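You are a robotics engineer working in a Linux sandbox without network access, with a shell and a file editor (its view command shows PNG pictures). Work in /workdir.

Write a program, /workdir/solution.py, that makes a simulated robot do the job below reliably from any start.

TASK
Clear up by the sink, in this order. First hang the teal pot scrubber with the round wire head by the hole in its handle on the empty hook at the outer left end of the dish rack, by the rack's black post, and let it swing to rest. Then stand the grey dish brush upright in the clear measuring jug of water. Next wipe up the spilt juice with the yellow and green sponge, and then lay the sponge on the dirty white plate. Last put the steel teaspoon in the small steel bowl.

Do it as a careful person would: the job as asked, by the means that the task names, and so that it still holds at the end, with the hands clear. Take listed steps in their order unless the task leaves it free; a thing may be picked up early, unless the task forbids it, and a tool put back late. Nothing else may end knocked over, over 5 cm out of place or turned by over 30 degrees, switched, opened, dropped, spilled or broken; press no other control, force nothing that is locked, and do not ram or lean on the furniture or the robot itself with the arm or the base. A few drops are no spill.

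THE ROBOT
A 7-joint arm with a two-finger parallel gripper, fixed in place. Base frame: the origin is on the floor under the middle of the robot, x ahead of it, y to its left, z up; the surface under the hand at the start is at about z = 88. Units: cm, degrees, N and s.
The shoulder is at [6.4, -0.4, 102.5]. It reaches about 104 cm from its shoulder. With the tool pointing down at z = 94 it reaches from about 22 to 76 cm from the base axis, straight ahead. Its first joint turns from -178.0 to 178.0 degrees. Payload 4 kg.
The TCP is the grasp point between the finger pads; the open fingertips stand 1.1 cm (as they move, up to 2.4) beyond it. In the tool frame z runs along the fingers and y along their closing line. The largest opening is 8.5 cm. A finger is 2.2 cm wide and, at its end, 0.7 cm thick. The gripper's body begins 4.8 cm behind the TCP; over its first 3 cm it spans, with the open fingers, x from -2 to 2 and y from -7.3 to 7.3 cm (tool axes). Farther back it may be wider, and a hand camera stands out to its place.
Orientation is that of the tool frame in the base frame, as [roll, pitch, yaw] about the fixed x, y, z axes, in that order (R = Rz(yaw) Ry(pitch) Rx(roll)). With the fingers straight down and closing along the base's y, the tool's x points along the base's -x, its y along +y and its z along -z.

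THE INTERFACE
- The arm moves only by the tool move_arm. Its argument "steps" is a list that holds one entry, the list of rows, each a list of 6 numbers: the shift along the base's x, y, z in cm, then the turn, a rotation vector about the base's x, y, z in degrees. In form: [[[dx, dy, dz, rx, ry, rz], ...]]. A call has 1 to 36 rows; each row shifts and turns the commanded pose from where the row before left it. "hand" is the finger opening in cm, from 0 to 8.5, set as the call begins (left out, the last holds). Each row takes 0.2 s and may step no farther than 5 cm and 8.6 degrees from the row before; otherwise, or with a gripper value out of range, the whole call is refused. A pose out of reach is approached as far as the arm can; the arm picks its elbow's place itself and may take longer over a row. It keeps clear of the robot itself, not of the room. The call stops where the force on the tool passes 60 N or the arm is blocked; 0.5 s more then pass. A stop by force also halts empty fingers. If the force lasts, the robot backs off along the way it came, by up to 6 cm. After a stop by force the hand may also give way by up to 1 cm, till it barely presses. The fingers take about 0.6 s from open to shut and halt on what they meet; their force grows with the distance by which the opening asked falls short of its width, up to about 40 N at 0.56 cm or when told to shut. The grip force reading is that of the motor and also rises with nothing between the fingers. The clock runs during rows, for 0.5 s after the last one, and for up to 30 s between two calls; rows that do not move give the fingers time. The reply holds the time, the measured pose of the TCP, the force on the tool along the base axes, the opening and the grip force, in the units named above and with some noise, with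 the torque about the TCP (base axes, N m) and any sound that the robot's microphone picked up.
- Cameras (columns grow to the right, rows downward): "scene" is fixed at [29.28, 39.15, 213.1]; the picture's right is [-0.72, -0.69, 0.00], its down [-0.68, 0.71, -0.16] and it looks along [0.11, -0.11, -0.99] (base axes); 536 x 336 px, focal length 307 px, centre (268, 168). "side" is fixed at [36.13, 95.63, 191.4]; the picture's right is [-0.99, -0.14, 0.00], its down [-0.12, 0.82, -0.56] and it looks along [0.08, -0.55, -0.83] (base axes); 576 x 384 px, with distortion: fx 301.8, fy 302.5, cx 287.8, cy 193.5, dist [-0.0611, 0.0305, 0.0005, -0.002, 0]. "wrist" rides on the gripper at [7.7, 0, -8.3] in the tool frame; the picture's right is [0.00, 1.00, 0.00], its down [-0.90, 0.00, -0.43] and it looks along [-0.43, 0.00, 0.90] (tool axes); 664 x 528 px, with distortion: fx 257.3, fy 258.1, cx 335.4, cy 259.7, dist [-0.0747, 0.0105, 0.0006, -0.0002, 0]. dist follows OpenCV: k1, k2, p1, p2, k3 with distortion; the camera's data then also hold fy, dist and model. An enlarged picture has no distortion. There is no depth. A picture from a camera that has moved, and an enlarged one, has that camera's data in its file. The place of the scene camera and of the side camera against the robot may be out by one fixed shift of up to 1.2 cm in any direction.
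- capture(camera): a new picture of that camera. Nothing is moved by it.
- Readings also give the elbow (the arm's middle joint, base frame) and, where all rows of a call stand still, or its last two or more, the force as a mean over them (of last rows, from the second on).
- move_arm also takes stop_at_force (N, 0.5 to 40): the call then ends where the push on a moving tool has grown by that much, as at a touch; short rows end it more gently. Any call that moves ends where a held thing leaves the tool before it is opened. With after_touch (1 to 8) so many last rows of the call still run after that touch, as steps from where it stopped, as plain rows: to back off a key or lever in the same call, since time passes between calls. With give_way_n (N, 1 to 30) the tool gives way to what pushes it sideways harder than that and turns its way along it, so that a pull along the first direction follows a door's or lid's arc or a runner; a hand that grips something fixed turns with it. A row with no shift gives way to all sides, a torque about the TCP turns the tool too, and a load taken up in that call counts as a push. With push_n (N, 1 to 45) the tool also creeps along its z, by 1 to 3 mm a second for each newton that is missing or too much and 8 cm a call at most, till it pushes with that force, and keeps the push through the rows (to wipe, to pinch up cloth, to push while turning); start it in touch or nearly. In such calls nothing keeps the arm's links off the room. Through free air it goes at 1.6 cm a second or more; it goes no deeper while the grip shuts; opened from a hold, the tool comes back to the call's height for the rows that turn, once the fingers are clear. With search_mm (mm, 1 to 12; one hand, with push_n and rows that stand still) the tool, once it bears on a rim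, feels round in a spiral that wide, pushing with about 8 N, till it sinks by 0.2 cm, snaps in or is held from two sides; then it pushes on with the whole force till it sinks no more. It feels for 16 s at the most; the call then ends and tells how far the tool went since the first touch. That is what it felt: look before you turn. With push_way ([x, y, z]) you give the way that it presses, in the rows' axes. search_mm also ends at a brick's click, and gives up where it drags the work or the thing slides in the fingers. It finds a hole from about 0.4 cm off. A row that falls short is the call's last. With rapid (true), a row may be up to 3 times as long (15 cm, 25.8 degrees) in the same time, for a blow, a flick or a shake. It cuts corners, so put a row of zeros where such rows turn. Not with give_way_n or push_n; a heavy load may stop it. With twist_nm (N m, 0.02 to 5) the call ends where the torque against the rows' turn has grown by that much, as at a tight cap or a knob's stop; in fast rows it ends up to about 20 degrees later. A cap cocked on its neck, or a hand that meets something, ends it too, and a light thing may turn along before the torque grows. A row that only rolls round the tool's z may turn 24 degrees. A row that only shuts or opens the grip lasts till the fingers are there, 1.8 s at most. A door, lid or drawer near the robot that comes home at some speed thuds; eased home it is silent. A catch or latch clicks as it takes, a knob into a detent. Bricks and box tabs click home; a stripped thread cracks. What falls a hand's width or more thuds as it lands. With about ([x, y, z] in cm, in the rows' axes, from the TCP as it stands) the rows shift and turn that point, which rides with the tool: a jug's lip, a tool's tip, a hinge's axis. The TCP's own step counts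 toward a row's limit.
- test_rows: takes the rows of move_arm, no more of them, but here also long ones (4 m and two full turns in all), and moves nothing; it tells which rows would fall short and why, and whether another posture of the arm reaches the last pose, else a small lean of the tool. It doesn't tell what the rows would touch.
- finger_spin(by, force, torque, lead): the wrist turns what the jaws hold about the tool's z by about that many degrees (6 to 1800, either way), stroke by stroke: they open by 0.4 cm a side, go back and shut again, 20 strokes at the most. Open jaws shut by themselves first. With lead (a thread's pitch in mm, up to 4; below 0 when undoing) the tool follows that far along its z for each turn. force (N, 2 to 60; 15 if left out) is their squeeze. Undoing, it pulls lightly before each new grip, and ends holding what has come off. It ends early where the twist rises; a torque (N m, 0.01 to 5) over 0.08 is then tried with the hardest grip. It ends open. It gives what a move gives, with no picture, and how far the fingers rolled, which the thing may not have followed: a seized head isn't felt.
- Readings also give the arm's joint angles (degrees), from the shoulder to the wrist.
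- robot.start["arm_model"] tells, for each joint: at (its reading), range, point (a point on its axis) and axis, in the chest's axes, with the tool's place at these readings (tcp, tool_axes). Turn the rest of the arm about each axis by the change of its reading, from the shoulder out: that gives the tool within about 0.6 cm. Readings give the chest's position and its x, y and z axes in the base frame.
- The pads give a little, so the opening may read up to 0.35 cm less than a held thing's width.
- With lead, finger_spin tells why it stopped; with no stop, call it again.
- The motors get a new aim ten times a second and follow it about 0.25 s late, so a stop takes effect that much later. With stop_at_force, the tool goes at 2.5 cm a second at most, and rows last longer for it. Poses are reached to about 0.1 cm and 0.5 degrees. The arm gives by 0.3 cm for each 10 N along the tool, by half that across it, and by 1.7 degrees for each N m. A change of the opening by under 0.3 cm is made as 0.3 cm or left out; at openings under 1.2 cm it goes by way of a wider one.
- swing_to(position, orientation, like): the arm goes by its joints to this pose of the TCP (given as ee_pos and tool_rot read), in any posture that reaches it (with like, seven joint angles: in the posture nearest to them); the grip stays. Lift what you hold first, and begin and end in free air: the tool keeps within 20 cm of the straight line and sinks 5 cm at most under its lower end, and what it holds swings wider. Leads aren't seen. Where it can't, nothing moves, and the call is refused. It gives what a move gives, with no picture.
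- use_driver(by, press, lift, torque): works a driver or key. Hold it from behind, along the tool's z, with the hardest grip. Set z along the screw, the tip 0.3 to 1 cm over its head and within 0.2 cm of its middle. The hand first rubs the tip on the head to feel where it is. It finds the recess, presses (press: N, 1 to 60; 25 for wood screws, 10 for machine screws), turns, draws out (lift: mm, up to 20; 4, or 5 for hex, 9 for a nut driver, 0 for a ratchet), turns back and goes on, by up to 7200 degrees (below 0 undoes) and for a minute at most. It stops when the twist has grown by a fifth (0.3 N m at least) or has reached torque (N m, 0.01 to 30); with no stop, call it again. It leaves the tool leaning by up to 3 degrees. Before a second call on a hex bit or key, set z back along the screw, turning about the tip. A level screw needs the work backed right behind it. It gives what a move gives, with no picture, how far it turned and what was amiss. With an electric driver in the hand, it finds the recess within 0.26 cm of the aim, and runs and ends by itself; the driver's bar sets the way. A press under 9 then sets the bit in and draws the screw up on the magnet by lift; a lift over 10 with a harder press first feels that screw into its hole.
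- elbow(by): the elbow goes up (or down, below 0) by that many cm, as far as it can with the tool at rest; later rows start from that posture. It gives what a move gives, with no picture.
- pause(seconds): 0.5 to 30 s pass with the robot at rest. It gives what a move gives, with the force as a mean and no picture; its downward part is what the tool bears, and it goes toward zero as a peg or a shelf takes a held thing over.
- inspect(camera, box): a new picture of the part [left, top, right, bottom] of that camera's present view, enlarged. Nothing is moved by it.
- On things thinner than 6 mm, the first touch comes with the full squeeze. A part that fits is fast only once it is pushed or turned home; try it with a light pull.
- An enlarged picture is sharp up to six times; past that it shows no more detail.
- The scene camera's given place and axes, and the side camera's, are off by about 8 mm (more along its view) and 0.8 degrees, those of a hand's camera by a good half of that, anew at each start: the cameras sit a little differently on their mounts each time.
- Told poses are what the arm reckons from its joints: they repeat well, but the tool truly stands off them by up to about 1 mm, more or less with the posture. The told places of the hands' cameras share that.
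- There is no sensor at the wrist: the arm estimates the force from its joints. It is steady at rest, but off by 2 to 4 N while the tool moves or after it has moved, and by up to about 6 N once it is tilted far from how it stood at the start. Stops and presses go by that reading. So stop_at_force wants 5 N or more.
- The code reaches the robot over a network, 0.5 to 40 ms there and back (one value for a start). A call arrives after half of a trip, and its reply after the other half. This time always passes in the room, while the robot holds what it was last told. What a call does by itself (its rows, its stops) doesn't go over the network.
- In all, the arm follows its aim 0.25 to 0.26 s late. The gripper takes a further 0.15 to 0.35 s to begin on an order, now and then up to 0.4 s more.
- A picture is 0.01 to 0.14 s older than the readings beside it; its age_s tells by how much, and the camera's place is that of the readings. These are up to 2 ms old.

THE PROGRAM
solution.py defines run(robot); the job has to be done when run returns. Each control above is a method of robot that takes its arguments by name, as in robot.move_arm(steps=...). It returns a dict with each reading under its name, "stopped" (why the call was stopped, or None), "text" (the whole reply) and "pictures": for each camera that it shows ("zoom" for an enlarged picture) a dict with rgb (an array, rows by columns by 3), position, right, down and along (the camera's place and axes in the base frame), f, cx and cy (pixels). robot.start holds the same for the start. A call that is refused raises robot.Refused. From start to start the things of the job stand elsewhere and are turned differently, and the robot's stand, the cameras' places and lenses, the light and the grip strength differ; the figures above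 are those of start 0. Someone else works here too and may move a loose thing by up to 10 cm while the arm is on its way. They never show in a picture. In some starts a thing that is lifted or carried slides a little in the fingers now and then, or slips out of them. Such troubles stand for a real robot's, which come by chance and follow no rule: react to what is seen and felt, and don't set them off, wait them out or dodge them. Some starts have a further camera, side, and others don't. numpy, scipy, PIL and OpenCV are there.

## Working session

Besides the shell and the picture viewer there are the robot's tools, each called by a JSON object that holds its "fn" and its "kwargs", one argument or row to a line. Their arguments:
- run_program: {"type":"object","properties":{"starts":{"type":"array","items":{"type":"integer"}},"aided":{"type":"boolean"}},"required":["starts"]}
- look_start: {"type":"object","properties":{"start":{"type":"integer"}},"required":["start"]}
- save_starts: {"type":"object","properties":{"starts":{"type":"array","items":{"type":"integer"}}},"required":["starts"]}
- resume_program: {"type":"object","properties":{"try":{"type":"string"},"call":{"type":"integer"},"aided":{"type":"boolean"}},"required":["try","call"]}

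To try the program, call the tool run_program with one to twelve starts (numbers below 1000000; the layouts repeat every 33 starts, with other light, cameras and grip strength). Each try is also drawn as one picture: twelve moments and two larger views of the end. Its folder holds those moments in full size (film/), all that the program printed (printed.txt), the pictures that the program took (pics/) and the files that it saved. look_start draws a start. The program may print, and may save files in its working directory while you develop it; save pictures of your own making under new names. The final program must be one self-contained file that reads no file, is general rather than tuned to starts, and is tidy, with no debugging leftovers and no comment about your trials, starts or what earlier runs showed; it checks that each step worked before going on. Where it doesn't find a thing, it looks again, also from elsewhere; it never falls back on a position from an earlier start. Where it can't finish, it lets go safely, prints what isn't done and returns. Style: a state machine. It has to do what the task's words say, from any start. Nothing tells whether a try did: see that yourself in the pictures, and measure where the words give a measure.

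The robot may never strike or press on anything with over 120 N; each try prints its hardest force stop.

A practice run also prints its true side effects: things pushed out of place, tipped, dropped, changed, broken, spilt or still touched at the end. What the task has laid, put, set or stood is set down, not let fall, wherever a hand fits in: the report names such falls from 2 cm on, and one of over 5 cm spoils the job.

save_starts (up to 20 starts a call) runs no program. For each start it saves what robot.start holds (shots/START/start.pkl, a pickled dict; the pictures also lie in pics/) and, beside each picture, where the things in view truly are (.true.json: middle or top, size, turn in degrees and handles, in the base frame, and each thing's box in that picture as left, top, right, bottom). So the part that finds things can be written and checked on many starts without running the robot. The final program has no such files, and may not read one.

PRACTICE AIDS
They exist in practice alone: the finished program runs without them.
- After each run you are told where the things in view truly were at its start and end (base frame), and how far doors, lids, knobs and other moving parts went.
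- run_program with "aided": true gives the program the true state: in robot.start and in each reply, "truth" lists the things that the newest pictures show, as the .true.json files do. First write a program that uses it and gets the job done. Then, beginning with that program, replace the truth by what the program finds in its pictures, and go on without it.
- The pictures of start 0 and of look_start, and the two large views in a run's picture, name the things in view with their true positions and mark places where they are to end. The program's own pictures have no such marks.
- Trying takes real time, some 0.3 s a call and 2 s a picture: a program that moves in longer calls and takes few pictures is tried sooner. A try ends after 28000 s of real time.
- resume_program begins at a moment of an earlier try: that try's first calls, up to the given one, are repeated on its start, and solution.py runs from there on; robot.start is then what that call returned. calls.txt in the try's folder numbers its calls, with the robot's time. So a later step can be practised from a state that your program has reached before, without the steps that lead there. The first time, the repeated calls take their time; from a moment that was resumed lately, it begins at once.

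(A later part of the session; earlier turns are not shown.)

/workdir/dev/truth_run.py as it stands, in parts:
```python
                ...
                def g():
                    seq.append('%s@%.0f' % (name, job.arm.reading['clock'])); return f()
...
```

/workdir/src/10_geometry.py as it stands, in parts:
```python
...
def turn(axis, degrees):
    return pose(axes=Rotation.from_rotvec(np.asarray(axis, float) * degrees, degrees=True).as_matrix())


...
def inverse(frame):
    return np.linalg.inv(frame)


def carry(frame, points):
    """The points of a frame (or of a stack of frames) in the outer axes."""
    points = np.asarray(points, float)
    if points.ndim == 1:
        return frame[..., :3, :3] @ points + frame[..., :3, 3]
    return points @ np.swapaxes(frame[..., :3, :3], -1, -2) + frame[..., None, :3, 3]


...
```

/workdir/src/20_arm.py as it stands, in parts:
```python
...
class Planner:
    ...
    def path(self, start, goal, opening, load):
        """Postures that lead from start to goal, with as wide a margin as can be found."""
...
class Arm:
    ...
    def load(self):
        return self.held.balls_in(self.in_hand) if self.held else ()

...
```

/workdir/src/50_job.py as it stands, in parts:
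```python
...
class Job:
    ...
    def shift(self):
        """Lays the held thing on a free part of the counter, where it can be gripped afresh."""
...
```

{"fn": "run_program", "kwargs": {
  "starts": [2,9,11,15,18,20,24,26,31,19,7,29],
  "aided": true
}}

```text
start 2: the program ran to its end; ended at 278 s after 168 calls; force stops 0; side effects: none; picture: runs/018_start2/film.png
truly, at the start (base frame, cm): pot scrubber middle [41.5, 17.9, 89.4], turned 0.0 degrees; can opener hook top [91.0, 8.0, 116.7], turned -90.0 degrees; dish brush middle [67.5, 47.2, 90.0], turned 1.0 degrees; sponge middle [64.0, 39.5, 89.6]; lunch plate middle [59.1, 63.2, 89.0], turned -86.0 degrees; teaspoon middle [32.5, 30.0, 88.7], turned -93.0 degrees; steel bowl middle [86.6, -5.0, 90.7], turned -90.0 degrees; measuring jug middle [57.0, 11.9, 95.2], turned -58.0 degrees
truly, at the end (base frame, cm): pot scrubber middle [90.5, 8.0, 105.4], turned 89.0 degrees; can opener hook top [91.0, 8.0, 116.7], turned -90.0 degrees; dish brush middle [58.0, 14.9, 99.8], turned -135.0 degrees; sponge middle [59.1, 63.2, 90.2]; lunch plate middle [59.1, 63.2, 89.0], turned -86.0 degrees; teaspoon middle [86.5, -2.7, 91.3], turned -90.0 degrees; steel bowl middle [86.6, -5.0, 90.7], turned -90.0 degrees; measuring jug middle [57.0, 11.9, 95.2], turned -58.0 degrees; patterned bowl middle [84.6, -5.9, 127.3], turned 94.0 degrees; marbled dish middle [85.3, -11.8, 128.6], turned 96.0 degrees; rice bowl middle [84.6, -1.8, 128.1], turned -66.0 degrees
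truly, parts that move: cutlery drawer slides from 0 (shut) to 420 (open) mm: 0 at the start, 0 to 0 on the way, 0 at the end; utensil drawer slides from 0 (shut) to 420 (open) mm: 0 at the start, 0 to 0 on the way, 0 at the end; tea drawer slides from 0 (shut) to 420 (open) mm: 0 at the start, 0 to 0 on the way, 0 at the end; kettle switch turns from 0 (shut) to 14 (open) degrees: 0 at the start, 0 to 0 on the way, 0 at the end
  rests dish brush [58.0, 14.9, 99.8] 59
  slid sponge [-0.  -0.   0.4]
  slid sponge [-0.1 -0.   0.5]
  rests sponge [59.1, 63.2, 90.2] None
  STOPPED stopped in row 5: the held thing left the tool; the commanded pose is now the measured one [32.65, 33.93, 95.94] 208.8
pick: the teaspoon slipped out of the fingers
  rests teaspoon [86.5, -2.7, 91.3] 158
survey@0 find_hook@15 pick@26 hang@49 check@77 pick@80 stand@98 check@129 pick@131 wipe@146 check@170 lay@173 check@191 pick@192 recover@209 pick@216 put@230 check@258 park@266 cpu 13

start 9: the program ran to its end; ended at 389 s after 245 calls; force stops 0; side effects: teaspoon was dropped, not set down; teaspoon was let fall 12 cm into its place; picture: runs/018_start9/film.png
truly, at the start (base frame, cm): pot scrubber middle [36.5, 27.9, 89.4], turned 0.0 degrees; can opener hook top [86.0, 18.0, 116.7], turned -90.0 degrees; dish brush middle [62.5, 57.2, 90.0], turned 1.0 degrees; sponge middle [55.0, 49.5, 89.6]; lunch plate middle [43.8, 73.2, 89.0], turned 14.0 degrees; teaspoon middle [32.8, 48.2, 88.7], turned -70.0 degrees; steel bowl middle [81.6, 5.0, 90.7], turned -90.0 degrees
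truly, at the end (base frame, cm): pot scrubber middle [85.8, 18.0, 105.3], turned 89.0 degrees; can opener hook top [86.0, 18.0, 116.7], turned -90.0 degrees; dish brush middle [53.1, 21.0, 99.8], turned -113.0 degrees; sponge middle [43.9, 73.3, 90.2]; lunch plate middle [43.8, 73.2, 89.0], turned 14.0 degrees; teaspoon middle [74.1, 8.5, 88.7], turned -92.0 degrees; steel bowl middle [81.6, 5.0, 90.7], turned -90.0 degrees; patterned bowl middle [79.6, 4.1, 127.3], turned 94.0 degrees; marbled dish middle [80.3, -1.8, 128.6], turned 96.0 degrees; rice bowl middle [79.6, 8.1, 128.1], turned -66.0 degrees; measuring jug middle [53.1, 17.8, 95.2], turned -39.0 degrees; tap spout middle [79.2, -19.5, 114.0], turned to 0.0 degrees (shut 0.0, open 35.0); ribbed glass middle [84.4, -10.0, 130.3], turned -90.0 degrees
truly, parts that move: tap spout turns from 0 (shut) to 35 (open) degrees: 0 at the start, 0 to 0 on the way, 0 at the end; cutlery drawer slides from 0 (shut) to 420 (open) mm: 0 at the start, 0 to 0 on the way, 0 at the end; tea drawer slides from 0 (shut) to 420 (open) mm: 0 at the start, 0 to 0 on the way, 0 at the end; kettle switch turns from 0 (shut) to 14 (open) degrees: 0 at the start, 0 to 0 on the way, 0 at the end
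  rests dish brush [53.1, 21.0, 99.8] 59
  slid sponge [-0.1 -0.   0.5]
  slid sponge [0.  0.  0.4]
  rests sponge [43.9, 73.3, 90.2] None
  STOPPED the held thing left the tool; the commanded pose is now the measured one [70.22, 8.44, 104.53] 215.7
put: the teaspoon slipped out of the fingers
  moved teaspoon [71.7  6.4] [74.1  8.5] 224.4
pick: the fingers missed the teaspoon
pick: the fingers missed the teaspoon
pick: the fingers missed the teaspoon
pick: the fingers missed the teaspoon
pick: the fingers missed the teaspoon
pick: the fingers missed the teaspoon
pick: the fingers missed the teaspoon
not done: put the teaspoon in the bowl
survey@0 find_hook@14 pick@26 hang@48 check@76 pick@80 stand@98 check@126 pick@128 wipe@142 check@166 lay@170 check@186 pick@188 put@205 recover@216 pick@224 recover@238 pick@252 recover@265 pick@277 recover@292 pick@303 recover@315 pick@326 recover@337 pick@346 recover@359 pick@369 give_up@381 park@384 cpu 18

start 11: the program ran to its end; ended at 264 s after 161 calls; force stops 0; side effects: none; picture: runs/018_start11/film.png
truly, at the start (base frame, cm): pot scrubber middle [38.5, -13.2, 89.4], turned -45.0 degrees; can opener hook top [66.5, -55.2, 116.7], turned -135.0 degrees; dish brush middle [77.6, -10.8, 90.0], turned -44.0 degrees; sponge middle [66.8, -11.0, 89.6]; lunch plate middle [77.5, 11.2, 89.0], turned 47.0 degrees; teaspoon middle [41.6, 0.3, 88.7], turned -133.0 degrees; steel bowl middle [54.1, -61.2, 90.7], turned -135.0 degrees
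truly, at the end (base frame, cm): pot scrubber middle [66.3, -54.9, 105.3], turned 43.0 degrees; can opener hook top [66.5, -55.2, 116.7], turned -135.0 degrees; dish brush middle [46.4, -39.4, 99.1], turned -104.0 degrees; sponge middle [77.5, 11.1, 90.2]; lunch plate middle [77.5, 11.2, 89.0], turned 47.0 degrees; teaspoon middle [57.4, -59.0, 92.1], turned -151.0 degrees; steel bowl middle [54.2, -61.2, 90.7], turned -134.0 degrees; patterned bowl middle [52.1, -60.4, 127.3], turned 49.0 degrees; rice bowl middle [55.0, -57.6, 128.1], turned -111.0 degrees; marbled dish middle [48.4, -65.1, 128.6], turned 51.0 degrees
truly, parts that move: tap spout turns from 0 (shut) to 35 (open) degrees: 0 at the start, 0 to 0 on the way, 0 at the end; cutlery drawer slides from 0 (shut) to 420 (open) mm: 0 at the start, 0 to 0 on the way, 0 at the end; utensil drawer slides from 0 (shut) to 420 (open) mm: 0 at the start, 0 to 0 on the way, 0 at the end; tea drawer slides from 0 (shut) to 420 (open) mm: 0 at the start, 0 to 0 on the way, 0 at the end; kettle switch turns from 0 (shut) to 14 (open) degrees: 0 at the start, 0 to 0 on the way, 0 at the end
  slid dish brush [-0.5 -0.1  0.6]
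  slid dish brush [-0.5 -0.1  0.6]
  rests dish brush [46.4, -39.4, 99.1] 122
  slid sponge [0.  0.  0.4]
  slid sponge [-0.   0.   0.4]
  rests sponge [77.5, 11.1, 90.2] None
  slid teaspoon [ 0.4 -0.   0.3]
  rests teaspoon [57.4, -59.0, 92.1] 32
survey@0 find_hook@17 pick@30 hang@50 check@82 pick@86 stand@106 check@145 pick@151 wipe@165 check@190 lay@192 check@207 pick@209 put@228 check@252 park@255 cpu 12

start 15: the program ran to its end; ended at 316 s after 197 calls; force stops 0; side effects: teaspoon was dropped, not set down; teaspoon was let fall 6 cm into its place; picture: runs/018_start15/film.png
truly, at the start (base frame, cm): pot scrubber middle [36.5, 12.9, 89.4], turned 0.0 degrees; can opener hook top [86.0, 3.0, 116.7], turned -90.0 degrees; dish brush middle [62.5, 42.2, 90.0], turned 1.0 degrees; sponge middle [55.0, 34.5, 89.6]; lunch plate middle [39.3, 58.2, 89.0], turned -13.0 degrees; teaspoon middle [29.7, 33.6, 88.7], turned 169.0 degrees; steel bowl middle [81.5, -10.0, 90.7], turned -90.0 degrees
truly, at the end (base frame, cm): pot scrubber middle [85.3, 3.1, 105.4], turned 84.0 degrees; can opener hook top [86.0, 3.0, 116.7], turned -90.0 degrees; dish brush middle [54.0, 7.2, 99.3], turned -43.0 degrees; sponge middle [39.4, 58.2, 90.2]; lunch plate middle [39.3, 58.2, 89.0], turned -13.0 degrees; teaspoon middle [86.2, -12.9, 91.5], turned 46.0 degrees; steel bowl middle [85.5, -11.0, 90.7], turned -92.0 degrees; measuring jug middle [54.3, 4.8, 95.2], turned -170.0 degrees; rice bowl middle [79.6, -6.9, 128.1], turned -66.0 degrees; patterned bowl middle [79.6, -10.9, 127.3], turned 94.0 degrees; marbled dish middle [80.3, -16.8, 128.6], turned 96.0 degrees; salt spoon middle [72.1, 15.7, 97.6], turned -115.0 degrees
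truly, parts that move: cutlery drawer slides from 0 (shut) to 420 (open) mm: 0 at the start, 0 to 0 on the way, 0 at the end; utensil drawer slides from 0 (shut) to 420 (open) mm: 0 at the start, 0 to 0 on the way, 0 at the end; spray bottle trigger turns from 0 (shut) to 20 (open) degrees: -0 at the start, -0 to -0 on the way, -0 at the end; tea drawer slides from 0 (shut) to 420 (open) mm: 0 at the start, 0 to 0 on the way, 0 at the end; tap spout turns from 0 (shut) to 35 (open) degrees: 0 at the start, 0 to 0 on the way, 0 at the end; tap lever turns from 0 (shut) to 48 (open) degrees: 0 at the start, 0 to 0 on the way, 0 at the end
  slid dish brush [-0.2 -0.1  0.4]
  slid dish brush [-0.2 -0.2  0.4]
  rests dish brush [54.0, 7.2, 99.3] 105
  slid sponge [0.  0.  0.4]
  slid sponge [-0.   0.1  0.5]
  rests sponge [39.4, 58.2, 90.2] None
  STOPPED stopped in row 4: the held thing left the tool; the commanded pose is now the measured one [76.17, -12.7, 100.33] 228.9
put: the teaspoon slipped out of the fingers
  moved teaspoon [ 78.8 -12.6] [ 81.9 -12.9] 236.7
pick: the fingers missed the teaspoon
pick: the teaspoon is no longer where it was
  moved teaspoon [ 82.1 -12.9] [ 83.1 -11.4] 281.4
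pick: the arm fell short of its goal
  moved teaspoon [ 83.1 -11.4] [ 86.2 -12.9] 298.8
pick: the teaspoon cannot be gripped where it lies
pick: the teaspoon cannot be gripped where it lies
pick: the teaspoon cannot be gripped where it lies
pick: the teaspoon cannot be gripped where it lies
not done: put the teaspoon in the bowl
survey@0 find_hook@14 pick@25 hang@45 check@75 pick@78 stand@99 check@129 pick@134 wipe@148 check@172 lay@176 check@194 pick@197 put@211 recover@229 pick@237 recover@260 pick@266 recover@274 pick@281 recover@293 pick@299 recover@299 pick@303 recover@303 pick@306 recover@306 pick@308 give_up@308 park@308 cpu 21

start 18: the program ran to its end; ended at 241 s after 148 calls; force stops 0; side effects: none; picture: runs/018_start18/film.png
truly, at the start (base frame, cm): pot scrubber middle [36.5, 17.9, 89.4], turned 0.0 degrees; can opener hook top [86.0, 8.0, 116.7], turned -90.0 degrees; dish brush middle [62.5, 47.2, 90.0], turned 1.0 degrees; sponge middle [55.0, 39.5, 89.6]; lunch plate middle [45.0, 67.3, 89.0], turned -92.0 degrees; teaspoon middle [29.3, 35.4, 88.7], turned 15.0 degrees; steel bowl middle [81.5, -5.0, 90.7], turned -90.0 degrees; measuring jug middle [52.7, 14.3, 95.2], turned 147.0 degrees; plastic beaker middle [64.5, 29.6, 97.7], turned -90.0 degrees; salt spoon middle [72.1, 20.7, 97.6], turned -115.0 degrees; plastic beaker middle [64.5, 29.6, 94.3], turned -90.0 degrees
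truly, at the end (base frame, cm): pot scrubber middle [85.8, 8.0, 105.3], turned 88.0 degrees; can opener hook top [86.0, 8.0, 116.7], turned -90.0 degrees; dish brush middle [53.0, 15.7, 99.8], turned -69.0 degrees; sponge middle [45.1, 67.4, 90.2]; lunch plate middle [45.0, 67.3, 89.0], turned -92.0 degrees; teaspoon middle [79.8, -7.2, 91.8], turned 72.0 degrees; steel bowl middle [80.8, -5.1, 90.7], turned -93.0 degrees; patterned bowl middle [79.6, -5.9, 127.3], turned 94.0 degrees; rice bowl middle [79.6, -1.9, 128.1], turned -66.0 degrees; marbled dish middle [80.3, -11.8, 128.6], turned 96.0 degrees; measuring jug middle [52.7, 14.3, 95.2], turned 147.0 degrees; ribbed glass middle [84.4, -20.0, 130.3], turned -90.0 degrees; tap spout middle [79.2, -29.5, 114.0], turned to 0.0 degrees (shut 0.0, open 35.0)
truly, parts that move: tap spout turns from 0 (shut) to 35 (open) degrees: 0 at the start, 0 to 0 on the way, 0 at the end; cutlery drawer slides from 0 (shut) to 420 (open) mm: 0 at the start, 0 to 0 on the way, 0 at the end; utensil drawer slides from 0 (shut) to 420 (open) mm: 0 at the start, 0 to 0 on the way, 0 at the end; spray bottle trigger turns from 0 (shut) to 20 (open) degrees: -0 at the start, -0 to -0 on the way, -0 at the end; tea drawer slides from 0 (shut) to 420 (open) mm: 0 at the start, 0 to 0 on the way, 0 at the end; kettle switch turns from 0 (shut) to 14 (open) degrees: 0 at the start, 0 to 0 on the way, 0 at the end; tap lever turns from 0 (shut) to 48 (open) degrees: 0 at the start, 0 to 0 on the way, 0 at the end
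  rests dish brush [53.0, 15.7, 99.8] 74
  slid sponge [ 0.  -0.   0.5]
  slid sponge [0.  0.  0.5]
  rests sponge [45.1, 67.4, 90.2] None
  rests teaspoon [79.8, -7.2, 91.8] 29
survey@0 find_hook@17 pick@28 hang@49 check@78 pick@82 stand@100 check@127 pick@130 wipe@144 check@168 lay@172 check@187 pick@189 put@204 check@233 park@237 cpu 12

start 20: the program ran to its end; ended at 380 s after 224 calls; force stops 0; side effects: none; picture: runs/018_start20/film.png
truly, at the start (base frame, cm): pot scrubber middle [22.9, -31.5, 89.4], turned -90.0 degrees; can opener hook top [13.0, -81.0, 116.7], turned 180.0 degrees; dish brush middle [52.2, -57.5, 90.0], turned -89.0 degrees; jug top [7.8, -51.3, 88.4], turned -111.0 degrees; sponge middle [44.5, -50.0, 89.6]; lunch plate middle [72.8, -45.1, 89.0], turned -178.0 degrees; teaspoon middle [36.4, -22.1, 88.7], turned -175.0 degrees; steel bowl middle [0.0, -76.6, 90.7], turned 180.0 degrees; measuring jug middle [7.2, -52.7, 95.2], turned -111.0 degrees; rice bowl middle [3.1, -74.6, 128.1], turned -156.0 degrees; patterned bowl middle [-0.9, -74.6, 127.3], turned 4.0 degrees; marbled dish middle [-6.9, -75.3, 128.6], turned 6.0 degrees; salt spoon middle [25.7, -67.1, 97.6], turned 155.0 degrees; salt jar lid middle [25.7, -67.1, 98.3], turned 180.0 degrees; plastic beaker middle [34.6, -59.5, 97.7], turned 180.0 degrees
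truly, at the end (base frame, cm): pot scrubber middle [13.0, -80.7, 105.3], turned 0.0 degrees; can opener hook top [13.0, -81.0, 116.7], turned 180.0 degrees; dish brush middle [10.2, -52.0, 99.8], turned 170.0 degrees; sponge middle [73.1, -45.2, 90.2]; lunch plate middle [72.8, -45.1, 89.0], turned -178.0 degrees; teaspoon middle [-3.2, -77.4, 92.0], turned 19.0 degrees; steel bowl middle [0.0, -76.5, 90.7], turned 179.0 degrees; patterned bowl middle [-0.9, -74.6, 127.3], turned 4.0 degrees; marbled dish middle [-6.9, -75.3, 128.6], turned 6.0 degrees; rice bowl middle [3.1, -74.6, 128.1], turned -156.0 degrees; measuring jug middle [7.2, -52.7, 95.2], turned -111.0 degrees; ribbed glass middle [-15.0, -79.4, 130.3], turned 180.0 degrees
truly, parts that move: cutlery drawer slides from 0 (shut) to 420 (open) mm: 0 at the start, 0 to 0 on the way, 0 at the end; utensil drawer slides from 0 (shut) to 420 (open) mm: 0 at the start, 0 to 0 on the way, 0 at the end; spray bottle trigger turns from 0 (shut) to 20 (open) degrees: -0 at the start, -0 to -0 on the way, -0 at the end; tea drawer slides from 0 (shut) to 420 (open) mm: 0 at the start, 0 to 0 on the way, 0 at the end; kettle switch turns from 0 (shut) to 14 (open) degrees: 0 at the start, 0 to 0 on the way, 0 at the end; tap spout turns from 0 (shut) to 35 (open) degrees: 0 at the start, 0 to 0 on the way, 0 at the end; tap lever turns from 0 (shut) to 48 (open) degrees: 0 at the start, 0 to 0 on the way, 0 at the end
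pick: the pot scrubber is no longer where it was
  moved pot scrubber [ 12.2 -31.5] [ 19.1 -27.3] 48.7
hang: the hole missed the hook
hang: the hole missed the hook
  moved pot scrubber [ 19.1 -27.3] [ 18.2 -52. ] 131.7
hang: the hole missed the hook
  rests dish brush [10.2, -52.0, 99.8] 59
  slid sponge [ 0.  -0.1  0.4]
  slid sponge [ 0.1 -0.1  0.5]
  rests sponge [73.1, -45.2, 90.2] None
  rests teaspoon [-3.2, -77.4, 92.0] 34
survey@0 find_hook@13 pick@26 recover@42 pick@49 hang@60 recover@91 hang@93 recover@112 shift@113 pick@133 hang@144 recover@171 hang@173 check@187 pick@191 stand@212 check@240 pick@244 wipe@258 check@282 lay@285 check@302 pick@303 put@320 check@348 park@360 cpu 27

start 24: the program ran to its end; ended at 292 s after 181 calls; force stops 0; side effects: teaspoon was dropped, not set down; teaspoon was let fall 12 cm into its place; picture: runs/018_start24/film.png
truly, at the start (base frame, cm): pot scrubber middle [36.5, 17.9, 89.4], turned 0.0 degrees; can opener hook top [86.0, 8.0, 116.7], turned -90.0 degrees; dish brush middle [66.1, 58.3, 90.0], turned 83.0 degrees; sponge middle [55.0, 39.5, 89.6]; lunch plate middle [42.4, 63.0, 89.0], turned -9.0 degrees; teaspoon middle [29.8, 40.9, 88.7], turned -38.0 degrees; steel bowl middle [81.6, -5.0, 90.7], turned -90.0 degrees; measuring jug middle [63.0, -2.7, 95.2], turned -30.0 degrees; patterned bowl middle [79.6, -5.9, 127.3], turned 94.0 degrees; marbled dish middle [80.3, -11.8, 128.6], turned 96.0 degrees
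truly, at the end (base frame, cm): pot scrubber middle [85.8, 8.0, 105.3], turned 91.0 degrees; can opener hook top [86.0, 8.0, 116.7], turned -90.0 degrees; dish brush middle [59.9, -3.7, 99.8], turned 46.0 degrees; sponge middle [42.5, 63.0, 90.2]; lunch plate middle [42.4, 63.0, 89.0], turned -9.0 degrees; teaspoon middle [61.0, -1.1, 97.9], turned 24.0 degrees; steel bowl middle [81.6, -5.0, 90.7], turned -90.0 degrees; patterned bowl middle [79.6, -5.9, 127.3], turned 94.0 degrees; rice bowl middle [79.6, -1.8, 128.1], turned -66.0 degrees; measuring jug middle [63.0, -2.7, 95.2], turned -30.0 degrees; marbled dish middle [80.3, -11.8, 128.6], turned 96.0 degrees; ribbed glass middle [84.4, -20.0, 130.3], turned -90.0 degrees; tap spout middle [79.2, -29.5, 114.0], turned to 0.0 degrees (shut 0.0, open 35.0)
truly, parts that move: tap spout turns from 0 (shut) to 35 (open) degrees: 0 at the start, 0 to 0 on the way, 0 at the end; cutlery drawer slides from 0 (shut) to 420 (open) mm: 0 at the start, 0 to 0 on the way, 0 at the end; utensil drawer slides from 0 (shut) to 420 (open) mm: 0 at the start, 0 to 0 on the way, 0 at the end; spray bottle trigger turns from 0 (shut) to 20 (open) degrees: -0 at the start, -0 to -0 on the way, -0 at the end; tea drawer slides from 0 (shut) to 420 (open) mm: 0 at the start, 0 to 0 on the way, 0 at the end; kettle switch turns from 0 (shut) to 14 (open) degrees: 0 at the start, 0 to 0 on the way, 0 at the end
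pick: the pot scrubber is no longer where it was
  moved pot scrubber [36.5  7.2] [32.  11.1] 49.9
  rests dish brush [59.9, -3.8, 99.8] 77
  slid sponge [-0.  -0.   0.5]
  slid sponge [-0.1  0.   0.4]
  rests sponge [42.5, 63.0, 90.2] None
  STOPPED the held thing left the tool; the commanded pose is now the measured one [61.02, 5.35, 111.87] 264.0
put: the teaspoon slipped out of the fingers
  moved teaspoon [58.7  2.2] [61.  -1.1] 269.4
pick: the teaspoon cannot be gripped where it lies
pick: the teaspoon cannot be gripped where it lies
pick: the teaspoon cannot be gripped where it lies
pick: the teaspoon cannot be gripped where it lies
pick: the teaspoon cannot be gripped where it lies
pick: the teaspoon cannot be gripped where it lies
pick: the teaspoon cannot be gripped where it lies
not done: put the teaspoon in the bowl
survey@0 find_hook@16 pick@27 recover@44 pick@50 hang@63 check@95 pick@99 stand@118 check@161 pick@167 wipe@182 check@207 lay@212 check@231 pick@238 put@254 recover@264 pick@269 recover@269 pick@274 recover@274 pick@277 recover@277 pick@279 recover@279 pick@282 recover@282 pick@285 recover@285 pick@287 give_up@287 park@287 cpu 18

start 26: the program ran to its end; ended at 487 s after 296 calls; force stops 0; side effects: none; picture: runs/018_start26/film.png
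truly, at the start (base frame, cm): pot scrubber middle [22.9, -31.5, 89.4], turned -90.0 degrees; can opener hook top [13.0, -81.0, 116.7], turned 180.0 degrees; dish brush middle [68.7, -61.5, 90.0], turned -177.0 degrees; sponge middle [48.9, -57.3, 89.6]; lunch plate middle [69.1, -31.8, 89.0], turned 147.0 degrees; teaspoon middle [42.1, -23.1, 88.7], turned 15.0 degrees; steel bowl middle [0.0, -76.6, 90.7], turned -180.0 degrees; measuring jug middle [17.9, -50.8, 95.2], turned -174.0 degrees; plastic beaker middle [34.6, -59.5, 97.7], turned 180.0 degrees; salt spoon middle [25.7, -67.1, 97.6], turned 155.0 degrees; salt jar lid middle [25.7, -67.1, 98.3], turned 180.0 degrees; rice bowl middle [3.2, -74.6, 128.1], turned -156.0 degrees; plastic beaker middle [34.6, -59.5, 94.3], turned 180.0 degrees; patterned bowl middle [-0.9, -74.6, 127.3], turned 4.0 degrees; sugar jar lid middle [32.7, -66.7, 98.1], turned 180.0 degrees
truly, at the end (base frame, cm): pot scrubber middle [13.0, -80.4, 105.4], turned -6.0 degrees; can opener hook top [13.0, -81.0, 116.7], turned 180.0 degrees; dish brush middle [20.3, -48.2, 99.7], turned -104.0 degrees; sponge middle [69.1, -31.8, 90.2]; lunch plate middle [69.1, -31.8, 89.0], turned 147.0 degrees; teaspoon middle [-3.5, -75.9, 92.0], turned 18.0 degrees; steel bowl middle [0.0, -76.5, 90.7], turned 180.0 degrees; rice bowl middle [3.2, -74.6, 128.1], turned -156.0 degrees; patterned bowl middle [-0.9, -74.6, 127.3], turned 4.0 degrees; marbled dish middle [-6.8, -75.3, 128.6], turned 6.0 degrees; measuring jug middle [18.0, -50.7, 95.2], turned -174.0 degrees
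truly, parts that move: cutlery drawer slides from 0 (shut) to 420 (open) mm: 0 at the start, 0 to 0 on the way, 0 at the end; utensil drawer slides from 0 (shut) to 420 (open) mm: 0 at the start, 0 to 0 on the way, 0 at the end; spray bottle trigger turns from 0 (shut) to 20 (open) degrees: -0 at the start, -0 to -0 on the way, -0 at the end; kettle switch turns from 0 (shut) to 14 (open) degrees: 0 at the start, 0 to 0 on the way, 0 at the end; tea drawer slides from 0 (shut) to 420 (open) mm: 0 at the start, 0 to 0 on the way, 0 at the end; kettle lid turns from 0 (shut) to 82 (open) degrees: -0 at the start, -0 to -0 on the way, -0 at the end; tap spout turns from 0 (shut) to 35 (open) degrees: 0 at the start, 0 to 0 on the way, 0 at the end; tap lever turns from 0 (shut) to 48 (open) degrees: 0 at the start, 0 to 0 on the way, 0 at the end
pick: the pot scrubber is no longer where it was
  moved pot scrubber [ 12.2 -31.5] [  4.8 -27.8] 51.0
  STOPPED stopped in row 5: the held thing left the tool; the commanded pose is now the measured one [14.0, -26.53, 95.49] 62.5
pick: the pot scrubber slipped out of the fingers
  STOPPED stopped in row 6: the held thing left the tool; the commanded pose is now the measured one [13.78, -26.58, 96.58] 79.6
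pick: the pot scrubber slipped out of the fingers
  STOPPED stopped in row 5: the held thing left the tool; the commanded pose is now the measured one [12.96, -26.57, 95.64] 96.5
pick: the pot scrubber slipped out of the fingers
  STOPPED stopped in row 5: the held thing left the tool; the commanded pose is now the measured one [12.78, -26.5, 94.91] 114.5
pick: the pot scrubber slipped out of the fingers
hang: the hole missed the hook
  moved pot scrubber [  3.3 -27.4] [ 12.2 -42. ] 186.3
  STOPPED the held thing left the tool; the commanded pose is now the measured one [23.8, -47.47, 112.07] 262.2
shift: the dish brush slipped out of the fingers
  moved dish brush [ 26.5 -45.9] [ 15.9 -31.6] 267.9
  slid dish brush [-0.6  0.   0.9]
  slid dish brush [-0.7  0.1  0.8]
  rests dish brush [20.3, -48.2, 99.7] 59
  slid sponge [-0.1  0.   0.4]
  slid sponge [-0.  -0.   0.4]
  rests sponge [69.1, -31.8, 90.2] None
  STOPPED the held thing left the tool; the commanded pose is now the measured one [7.4, -49.2, 114.15] 420.2
put: the teaspoon slipped out of the fingers
  moved teaspoon [  9.6 -53.4] [  6.2 -59.3] 425.2
  slid teaspoon [ 0.2  0.3 -0.4]
  rests teaspoon [-3.5, -75.9, 92.0] 31
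survey@0 find_hook@16 pick@28 recover@45 pick@51 recover@62 pick@68 recover@80 pick@85 recover@96 pick@102 recover@114 pick@121 hang@136 recover@166 shift@168 pick@188 hang@199 check@229 pick@233 shift@251 recover@262 pick@268 stand@293 check@325 pick@331 wipe@346 check@373 lay@375 check@391 pick@396 put@414 recover@420 pick@425 put@439 check@468 park@470 cpu 30

start 31: the program ran to its end; ended at 174 s after 120 calls; force stops 0; side effects: sponge was laid on the spill, not wiped over it; picture: runs/018_start31/film.png
truly, at the start (base frame, cm): pot scrubber middle [41.5, 17.9, 89.4], turned 0.0 degrees; can opener hook top [91.0, 8.0, 116.7], turned -90.0 degrees; dish brush middle [67.5, 47.2, 90.0], turned 1.0 degrees; sponge middle [65.2, 63.7, 89.6]; lunch plate middle [41.0, 59.3, 89.0], turned 162.0 degrees; teaspoon middle [32.1, 25.5, 88.7], turned 87.0 degrees; steel bowl middle [86.6, -5.0, 90.7], turned -90.0 degrees; measuring jug middle [68.2, 4.2, 95.2], turned -67.0 degrees
truly, at the end (base frame, cm): pot scrubber middle [90.4, 8.1, 105.4], turned 83.0 degrees; can opener hook top [91.0, 8.0, 116.7], turned -90.0 degrees; dish brush middle [74.4, 10.4, 98.8], turned 23.0 degrees; sponge middle [65.2, 63.7, 89.6]; lunch plate middle [41.0, 59.3, 89.0], turned 162.0 degrees; teaspoon middle [32.1, 25.5, 88.7], turned 87.0 degrees; steel bowl middle [86.6, -5.0, 90.7], turned -90.0 degrees; patterned bowl middle [84.6, -5.9, 127.3], turned 94.0 degrees; measuring jug middle [68.2, 4.1, 95.2], turned -67.0 degrees; rice bowl middle [84.6, -1.8, 128.1], turned -66.0 degrees; marbled dish middle [85.3, -11.8, 128.6], turned 96.0 degrees
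truly, parts that move: cutlery drawer slides from 0 (shut) to 420 (open) mm: 0 at the start, 0 to 0 on the way, 0 at the end; utensil drawer slides from 0 (shut) to 420 (open) mm: 0 at the start, 0 to 0 on the way, 0 at the end; tap spout turns from 0 (shut) to 35 (open) degrees: 0 at the start, 0 to 0 on the way, 0 at the end
pick: the dish brush is no longer where it was
  moved dish brush [67.5 47.2] [64.1 43.8] 96.2
  slid dish brush [-3.6 -0.   3.2]
  slid dish brush [-3.5 -0.   3.2]
check: still to do: stand the dish brush in the jug
pick: the dish brush cannot be gripped where it lies
pick: the dish brush cannot be gripped where it lies
pick: the dish brush cannot be gripped where it lies
pick: the dish brush cannot be gripped where it lies
pick: the dish brush cannot be gripped where it lies
pick: the dish brush cannot be gripped where it lies
not done: stand the dish brush in the jug
not done: wipe up the juice
not done: lay the sponge on the plate
not done: put the teaspoon in the bowl
survey@0 find_hook@17 pick@28 hang@49 check@74 pick@78 recover@91 pick@96 stand@110 check@141 recover@152 pick@157 recover@157 pick@161 recover@161 pick@163 recover@163 pick@166 recover@166 pick@169 recover@169 pick@171 give_up@171 park@171 cpu 8

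start 19: the program ran to its end; ended at 293 s after 162 calls; force stops 0; side effects: none; picture: runs/018_start19/film.png
truly, at the start (base frame, cm): pot scrubber middle [36.5, 17.9, 89.4], turned 0.0 degrees; can opener hook top [86.0, 8.0, 116.7], turned -90.0 degrees; dish brush middle [63.5, 59.1, 90.0], turned 88.0 degrees; sponge middle [52.3, 44.9, 89.6]; lunch plate middle [40.9, 65.1, 89.0], turned -109.0 degrees; teaspoon middle [26.2, 28.8, 88.7], turned -85.0 degrees; steel bowl middle [81.5, -5.0, 90.7], turned -90.0 degrees
truly, at the end (base frame, cm): pot scrubber middle [85.4, 8.0, 105.4], turned 86.0 degrees; can opener hook top [86.0, 8.0, 116.7], turned -90.0 degrees; dish brush middle [50.9, 10.7, 99.8], turned -67.0 degrees; sponge middle [41.0, 65.2, 90.2]; lunch plate middle [40.9, 65.1, 89.0], turned -109.0 degrees; teaspoon middle [81.4, -8.6, 92.0], turned 92.0 degrees; steel bowl middle [81.6, -5.1, 90.7], turned -91.0 degrees; measuring jug middle [53.2, 8.5, 95.2], turned 6.0 degrees; patterned bowl middle [79.6, -5.9, 127.3], turned 94.0 degrees; rice bowl middle [79.6, -1.9, 128.1], turned -66.0 degrees; marbled dish middle [80.3, -11.8, 128.6], turned 96.0 degrees; ribbed glass middle [84.4, -20.0, 130.3], turned -90.0 degrees; tap spout middle [79.2, -29.5, 114.0], turned to 0.0 degrees (shut 0.0, open 35.0)
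truly, parts that move: tap spout turns from 0 (shut) to 35 (open) degrees: 0 at the start, 0 to 0 on the way, 0 at the end; cutlery drawer slides from 0 (shut) to 420 (open) mm: 0 at the start, 0 to 0 on the way, 0 at the end; utensil drawer slides from 0 (shut) to 420 (open) mm: 0 at the start, 0 to 0 on the way, 0 at the end; spray bottle trigger turns from 0 (shut) to 20 (open) degrees: -0 at the start, -0 to -0 on the way, -0 at the end; left plate cupboard door turns from 0 (shut) to 90 (open) degrees: 0 at the start, 0 to 0 on the way, 0 at the end; right plate cupboard door turns from 0 (shut) to 80 (open) degrees: 0 at the start, 0 to 0 on the way, 0 at the end; tea drawer slides from 0 (shut) to 420 (open) mm: 0 at the start, 0 to 0 on the way, 0 at the end; kettle switch turns from 0 (shut) to 14 (open) degrees: 0 at the start, 0 to 0 on the way, 0 at the end
  slid pot scrubber [-0.4  0.   0.1]
  slid pot scrubber [-0.4  0.1  0.1]
  rests dish brush [50.9, 10.7, 99.8] 84
  slid sponge [-0.1  0.   0.4]
  slid sponge [ 0.  -0.   0.5]
  rests sponge [41.0, 65.2, 90.2] None
  rests teaspoon [81.4, -8.6, 92.0] 36
survey@0 find_hook@13 pick@25 hang@46 check@72 pick@76 stand@96 check@147 pick@151 wipe@167 check@190 lay@192 check@207 pick@216 put@237 check@275 park@277 cpu 25

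start 7: the program ran to its end; ended at 255 s after 158 calls; force stops 0; side effects: none; picture: runs/018_start7/film.png
truly, at the start (base frame, cm): pot scrubber middle [36.5, 7.9, 89.4], turned 0.0 degrees; can opener hook top [86.0, -2.0, 116.7], turned -90.0 degrees; dish brush middle [62.5, 37.2, 90.0], turned 1.0 degrees; sponge middle [57.0, 48.3, 89.6]; lunch plate middle [35.1, 49.2, 89.0], turned 105.0 degrees; teaspoon middle [29.1, 27.7, 88.7], turned 90.0 degrees; steel bowl middle [81.6, -15.0, 90.7], turned -90.0 degrees; measuring jug middle [58.3, -5.5, 95.2], turned -92.0 degrees; plastic beaker middle [64.5, 19.6, 97.7], turned -90.0 degrees; plastic beaker middle [64.5, 19.6, 94.3], turned -90.0 degrees; salt spoon middle [72.1, 10.7, 97.6], turned -115.0 degrees; salt jar lid middle [72.1, 10.7, 98.3], turned -90.0 degrees; sugar jar lid middle [71.7, 17.7, 98.1], turned -90.0 degrees
truly, at the end (base frame, cm): pot scrubber middle [85.7, -2.0, 105.3], turned 91.0 degrees; can opener hook top [86.0, -2.0, 116.7], turned -90.0 degrees; dish brush middle [55.4, -3.5, 99.1], turned -11.0 degrees; sponge middle [35.2, 49.3, 90.2]; lunch plate middle [35.1, 49.2, 89.0], turned 105.0 degrees; teaspoon middle [80.2, -17.6, 91.9], turned 73.0 degrees; steel bowl middle [80.9, -15.0, 90.7], turned -92.0 degrees; measuring jug middle [58.3, -5.5, 95.2], turned -92.0 degrees; patterned bowl middle [79.6, -15.9, 127.3], turned 94.0 degrees; rice bowl middle [79.6, -11.8, 128.1], turned -66.0 degrees; marbled dish middle [80.3, -21.8, 128.6], turned 96.0 degrees
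truly, parts that move: cutlery drawer slides from 0 (shut) to 420 (open) mm: 0 at the start, 0 to 0 on the way, 0 at the end; utensil drawer slides from 0 (shut) to 420 (open) mm: 0 at the start, 0 to 0 on the way, 0 at the end; spray bottle trigger turns from 0 (shut) to 20 (open) degrees: -0 at the start, -0 to -0 on the way, -0 at the end; tea drawer slides from 0 (shut) to 420 (open) mm: 0 at the start, 0 to 0 on the way, 0 at the end; kettle switch turns from 0 (shut) to 14 (open) degrees: 0 at the start, 0 to 0 on the way, 0 at the end; tap spout turns from 0 (shut) to 35 (open) degrees: 0 at the start, 0 to 0 on the way, 0 at the end; tap lever turns from 0 (shut) to 48 (open) degrees: 0 at the start, 0 to 0 on the way, 0 at the end
  rests dish brush [55.4, -3.5, 99.1] 122
  slid sponge [ 0.  -0.   0.4]
  rests sponge [35.2, 49.3, 90.2] None
  rests teaspoon [80.2, -17.6, 91.9] 30
survey@0 find_hook@15 pick@28 hang@47 check@79 pick@82 stand@103 check@130 pick@138 wipe@151 check@178 lay@183 check@197 pick@203 put@216 check@243 park@249 cpu 15

start 29: the program ran to its end; ended at 325 s after 197 calls; force stops 0; side effects: none; picture: runs/018_start29/film.png
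truly, at the start (base frame, cm): pot scrubber middle [31.5, -7.1, 89.4], turned 0.0 degrees; dish brush middle [57.5, 40.5, 90.0], turned 66.0 degrees; sponge middle [50.0, 14.5, 89.6]; lunch plate middle [30.5, 33.7, 89.0], turned 98.0 degrees; teaspoon middle [21.9, 1.1, 88.7], turned 110.0 degrees; steel bowl middle [76.5, -30.0, 90.7], turned -90.0 degrees; measuring jug middle [57.2, -19.8, 95.2], turned -105.0 degrees; plastic beaker middle [59.5, 4.6, 97.7], turned -90.0 degrees; salt spoon middle [67.1, -4.3, 97.6], turned -115.0 degrees; rice bowl middle [74.6, -26.9, 128.1], turned -66.0 degrees; salt jar lid middle [67.1, -4.3, 98.3], turned -90.0 degrees; patterned bowl middle [74.6, -30.9, 127.3], turned 94.0 degrees; plastic beaker middle [59.5, 4.6, 94.3], turned -90.0 degrees; sugar jar lid middle [66.7, 2.7, 98.1], turned -90.0 degrees
truly, at the end (base frame, cm): pot scrubber middle [80.7, -17.0, 105.3], turned 92.0 degrees; can opener hook top [81.0, -17.0, 116.7], turned -90.0 degrees; dish brush middle [55.0, -16.7, 99.1], turned -34.0 degrees; sponge middle [30.6, 33.8, 90.2]; lunch plate middle [30.5, 33.7, 89.0], turned 98.0 degrees; teaspoon middle [77.3, -33.8, 92.0], turned 105.0 degrees; steel bowl middle [76.8, -30.5, 90.7], turned -96.0 degrees; measuring jug middle [57.2, -19.8, 95.2], turned -105.0 degrees; rice bowl middle [74.6, -26.9, 128.1], turned -66.0 degrees; patterned bowl middle [74.6, -30.9, 127.3], turned 94.0 degrees; salt spoon middle [67.1, -4.3, 97.6], turned -115.0 degrees; marbled dish middle [75.3, -36.8, 128.6], turned 96.0 degrees; salt jar lid middle [67.1, -4.3, 98.3], turned -90.0 degrees; plastic beaker middle [59.5, 4.6, 97.7], turned -90.0 degrees; sugar jar lid middle [66.7, 2.7, 98.1], turned -90.0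 degrees; plastic beaker middle [59.5, 4.6, 94.3], turned -90.0 degrees
truly, parts that move: tap spout turns from 0 (shut) to 35 (open) degrees: 0 at the start, 0 to 0 on the way, 0 at the end; cutlery drawer slides from 0 (shut) to 420 (open) mm: 0 at the start, 0 to 0 on the way, 0 at the end; utensil drawer slides from 0 (shut) to 420 (open) mm: 0 at the start, 0 to 0 on the way, 0 at the end; tea drawer slides from 0 (shut) to 420 (open) mm: 0 at the start, 0 to 0 on the way, 0 at the end; kettle switch turns from 0 (shut) to 14 (open) degrees: 0 at the start, 0 to 0 on the way, 0 at the end; tap lever turns from 0 (shut) to 48 (open) degrees: 0 at the start, 0 to 0 on the way, 0 at the end
pick: the pot scrubber is no longer where it was
  moved pot scrubber [ 31.5 -17.8] [ 37.  -19.2] 45.9
  rests dish brush [55.0, -16.7, 99.1] 122
  slid sponge [ 0.  -0.   0.4]
  rests sponge [30.6, 33.8, 90.2] None
pick: the fingers missed the teaspoon
  moved teaspoon [21.9  1.1] [23.5  1.7] 251.0
pick: the fingers missed the teaspoon
  moved teaspoon [23.5  1.7] [25.   2.2] 280.8
  rests teaspoon [77.3, -33.8, 92.0] 33
survey@0 find_hook@16 pick@27 recover@40 pick@46 hang@58 check@89 pick@93 stand@114 check@155 pick@162 wipe@176 check@200 lay@204 check@220 pick@225 recover@239 pick@251 recover@271 pick@281 put@296 check@316 park@320 cpu 17
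```

```bash
cd /workdir && cat > dev/ds.py <<'E'
from vis import *
def entries(run):
    L=json.load(open(f'runs/{run}/log.json'))
    fs=sorted(f for f in glob.glob(f'runs/{run}/pics/*.png') if not os.path.basename(f).startswith('000'))
    fs.sort(key=lambda f:int(os.path.basename(f).split('_')[0]))
    assert len(fs)==len(L),(run,len(fs),len(L))
    for l,f in zip(L,fs): l['file']=f; l['run']=run; l['call']=int(os.path.basename(f).split('_')[0])
    return L
RUNS=sorted(os.path.basename(os.path.dirname(f)) for f in glob.glob('runs/*/log.json'))
E
cd dev && python - <<'E'
from ds import *
for r in RUNS:
    if r<'017': continue
    for l in entries(r):
        if l['step'].startswith('put') and (l['stack'][0]=='gone' and l['stack'][2]=='pick' or l['stack'][0]=='hold'):
            T=np.array(l['tool']); t=l['truth'].get('teaspoon')
            if t is None: print(r,l['call'],l['stack'][0],'no truth'); continue
            c=carry(inverse(T),t['centre']); P=shift(*t['centre'][:2],88)@turn(Z,t['yaw']); g=inverse(P)@T
            print(r,l['call'],l['stack'][0],'open %.2f'%l['opening'],'centre in tool',c.round(2),'z',T[2,3].round(2),'tool in spoon',g[:3,3].round(2),g[:3,2].round(2),g[:3,0].round(1),t['centre'][2],t.get('tilt'),t['size'])
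E
grep -n "" ../runs/018_start9/calls.txt | sed -n '135,150p'
```

```text
017_start0 180 hold open 0.87 centre in tool [-3.93  0.05  1.78] z 104.04 tool in spoon [-2.32 -1.17 16.04] [-0.41  0.73 -0.55] [-0.8  0.   0.6] 100.6 119 [14.0, 2.9, 1.4]
017_start4 189 hold open 0.84 centre in tool [-4.11 -0.01  1.72] z 104.14 tool in spoon [-2.4  -1.24 16.14] [-0.46  0.7  -0.55] [-0.8 -0.   0.6] 100.6 59 [14.0, 2.9, 1.4]
017_start6 201 hold open 0.27 centre in tool [4.   0.26 1.85] z 104.07 tool in spoon [-1.83 -1.63 16.07] [-0.6   0.58 -0.55] [ 0.8  0.2 -0.6] 100.4 63 [14.0, 2.9, 1.4]
018_start11 165 gone open 2.85 centre in tool [-2.45  0.01  1.37] z 90.65 tool in spoon [-2.02 -0.01  2.65] [-0.26 -0.   -0.97] [-1.   0.   0.3] 88.7 0 [14.0, 2.9, 1.4]
018_start11 179 hold open 0.70 centre in tool [-1.99 -0.01  1.7 ] z 103.19 tool in spoon [-1.000e-02 -1.070e+00  1.519e+01] [-0.71  0.51 -0.49] [-0.6 -0.1  0.8] 100.8 51 [14.0, 2.9, 1.4]
018_start15 154 gone open 2.80 centre in tool [-3.97 -0.07  1.87] z 90.57 tool in spoon [-3.97  0.06  2.57] [-0.  0. -1.] [-1. -0.  0.] 88.7 0 [14.0, 2.9, 1.4]
018_start15 166 hold open 0.80 centre in tool [-4.01  0.03  1.84] z 104.05 tool in spoon [-2.25  1.34 16.05] [-0.46 -0.7  -0.55] [-0.8  0.   0.6] 100.5 52 [14.0, 2.9, 1.4]
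018_start15 185 gone open 2.76 centre in tool [4.82 1.59 5.03] z 91.16 tool in spoon [-6.95  1.49  3.16] [ 0.7  -0.35 -0.62] [0.7 0.3 0.6] 91.8 29 [14.0, 2.9, 1.4]
018_start15 199 gone open 2.76 centre in tool [6.48 0.89 3.72] z 91.21 tool in spoon [-7.5   0.55  3.21] [ 0.51 -0.28 -0.82] [0.9 0.2 0.5] 91.5 28 [14.0, 2.9, 1.4]
018_start18 151 gone open 2.86 centre in tool [ 2.41 -0.01  1.44] z 90.72 tool in spoon [-1.95 -0.02  2.72] [-0.26  0.   -0.97] [ 1.   0.  -0.3] 88.7 1 [14.0, 2.9, 1.4]
018_start18 164 hold open 0.75 centre in tool [ 2.42 -0.    1.47] z 102.42 tool in spoon [-0.77  1.03 14.42] [-0.65 -0.5  -0.58] [ 0.7 -0.1 -0.7] 99.9 43 [14.0, 2.9, 1.4]
018_start19 162 gone open 2.83 centre in tool [-2.39 -0.05  1.36] z 90.64 tool in spoon [-1.95  0.03  2.64] [-0.26  0.01 -0.96] [-1.  -0.   0.3] 88.7 0 [14.0, 2.9, 1.4]
018_start19 178 hold open 0.76 centre in tool [-2.35  0.04  1.37] z 103.13 tool in spoon [-0.41  0.91 15.13] [-0.73 -0.48 -0.49] [-0.6  0.1  0.8] 100.6 47 [14.0, 2.9, 1.4]
018_start2 153 gone open 2.85 centre in tool [4.05 0.04 1.85] z 90.54 tool in spoon [-4.06  0.04  2.54] [ 0. -0. -1.] [ 1. -0.  0.] 88.7 0 [14.0, 2.9, 1.4]
018_start2 169 gone open 2.88 centre in tool [3.98 0.07 1.85] z 90.56 tool in spoon [-3.97  0.06  2.56] [-0. -0. -1.] [ 1.  0. -0.] 88.7 18 [14.0, 2.9, 1.4]
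018_start2 183 hold open 0.27 centre in tool [ 3.89 -0.21  1.85] z 104.17 tool in spoon [-2.39 -1.24 16.17] [-0.39  0.74 -0.55] [ 0.8 -0.1 -0.6] 100.8 131 [14.0, 2.9, 1.4]
018_start20 227 gone open 2.76 centre in tool [-4.   -0.01  1.85] z 90.54 tool in spoon [-4.    0.01  2.54] [ 0. -0. -1.] [-1. -0. -0.] 88.7 0 [14.0, 2.9, 1.4]
018_start20 241 hold open 0.84 centre in tool [-4.18 -0.06  1.8 ] z 104.21 tool in spoon [-2.46  1.27 16.21] [-0.45 -0.7  -0.55] [-0.8 -0.   0.6] 100.6 55 [14.0, 2.9, 1.4]
018_start24 180 gone open 2.80 centre in tool [-4.01  0.02  1.76] z 90.46 tool in spoon [-4.01 -0.02  2.46] [-0. -0. -1.] [-1.  0.  0.] 88.7 0 [14.0, 2.9, 1.4]
018_start26 293 gone open 2.76 centre in tool [ 3.94 -0.02  1.86] z 90.57 tool in spoon [-3.94 -0.01  2.57] [-0.  0. -1.] [ 1. -0. -0.] 88.7 0 [14.0, 2.9, 1.4]
018_start26 311 gone open 2.88 centre in tool [-2.37  0.01  1.44] z 90.7 tool in spoon [-1.92 -0.01  2.7 ] [-0.26 -0.   -0.97] [-1.  -0.   0.3] 88.7 18 [14.0, 2.9, 1.4]
018_start26 324 hold open 0.28 centre in tool [-2.17  0.3   1.19] z 103.29 tool in spoon [-0.22  0.66 15.29] [-0.82 -0.29 -0.49] [-0.6  0.3  0.8] 100.9 75 [14.0, 2.9, 1.4]
018_start29 174 gone open 2.81 centre in tool [-3.79 -0.01  3.07] z 90.7 tool in spoon [-4.45  0.02  2.7 ] [ 0.26  0.   -0.97] [-1.   0.  -0.3] 88.7 0 [14.0, 2.9, 1.4]
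018_start29 193 gone open 2.85 centre in tool [-3.96  0.08  3.09] z 90.68 tool in spoon [-4.61 -0.08  2.68] [ 0.25 -0.   -0.97] [-1.   0.  -0.3] 88.7 5 [14.0, 2.9, 1.4]
018_start29 210 gone open 2.89 centre in tool [-3.98 -0.01  1.84] z 90.54 tool in spoon [-3.98  0.01  2.54] [-0. -0. -1.] [-1.  0.  0.] 88.7 5 [14.0, 2.9, 1.4]
018_start29 220 hold open 0.86 centre in tool [-3.95 -0.08  1.85] z 104.06 tool in spoon [-2.27  1.37 16.06] [-0.45 -0.71 -0.55] [-0.8  0.   0.6] 100.6 55 [14.0, 2.9, 1.4]
018_start7 158 gone open 2.81 centre in tool [ 2.38 -0.06  1.5 ] z 90.77 tool in spoon [-1.9  -0.06  2.77] [-0.26 -0.   -0.97] [ 1.   0.  -0.3] 88.7 0 [14.0, 2.9, 1.4]
018_start7 172 hold open 0.70 centre in tool [2.32 0.02 1.46] z 102.44 tool in spoon [-0.71  1.02 14.44] [-0.65 -0.49 -0.58] [ 0.7 -0.1 -0.7] 100.0 42 [14.0, 2.9, 1.4]
018_start9 147 gone open 2.76 centre in tool [-4.01  0.01  1.82] z 90.51 tool in spoon [-4.01 -0.01  2.51] [ 0. -0. -1.] [-1.  0. -0.] 88.7 0 [14.0, 2.9, 1.4]
018_start9 172 gone open 2.76 centre in tool [-3.84  0.03  3.77] z 91.16 tool in spoon [-4.69 -0.95  3.16] [ 0.26  0.33 -0.91] [-1.   0.1 -0.2] 88.7 18 [14.0, 2.9, 1.4]
018_start9 191 gone open 2.76 centre in tool [-3.91  0.13  3.78] z 91.12 tool in spoon [-4.77 -1.01  3.12] [ 0.26  0.33 -0.91] [-1.   0.1 -0.2] 88.7 18 [14.0, 2.9, 1.4]
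018_start9 210 gone open 2.88 centre in tool [-3.95  0.02  3.73] z 91.13 tool in spoon [-4.77 -0.93  3.13] [ 0.26  0.33 -0.91] [-1.   0.1 -0.2] 88.7 18 [14.0, 2.9, 1.4]
018_start9 227 gone open 2.76 centre in tool [-3.93  0.08  3.77] z 91.14 tool in spoon [-4.77 -0.98  3.14] [ 0.26  0.33 -0.91] [-1.   0.1 -0.2] 88.7 18 [14.0, 2.9, 1.4]
018_start9 244 gone open 2.80 centre in tool [-3.97  0.03  3.71] z 91.1 tool in spoon [-4.79 -0.9   3.1 ] [ 0.26  0.33 -0.91] [-1.   0.1 -0.2] 88.7 18 [14.0, 2.9, 1.4]
018_start9 261 gone open 2.80 centre in tool [-3.96 -0.05  3.76] z 91.17 tool in spoon [-4.79 -0.87  3.17] [ 0.26  0.33 -0.91] [-1.   0.1 -0.2] 88.7 18 [14.0, 2.9, 1.4]
018_start9 277 gone open 2.84 centre in tool [-3.89  0.03  3.81] z 91.2 tool in spoon [-4.74 -0.96  3.2 ] [ 0.26  0.33 -0.91] [-1.   0.1 -0.2] 88.7 18 [14.0, 2.9, 1.4]
135:135 222.1 s swing_to
136:136 224.4 s swing_to
137:137 224.5 s capture
138:138 227.2 s swing_to
139:139 228.5 s swing_to
140:140 229.8 s move_arm
141:141 229.8 s capture
142:142 232.0 s move_arm
143:143 234.4 s move_arm
144:144 234.4 s capture
145:145 236.6 s move_arm
146:146 237.6 s pause
147:147 238.9 s move_arm
148:148 241.9 s move_arm
149:149 243.4 s pause
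150:150 246.0 s swing_to
```

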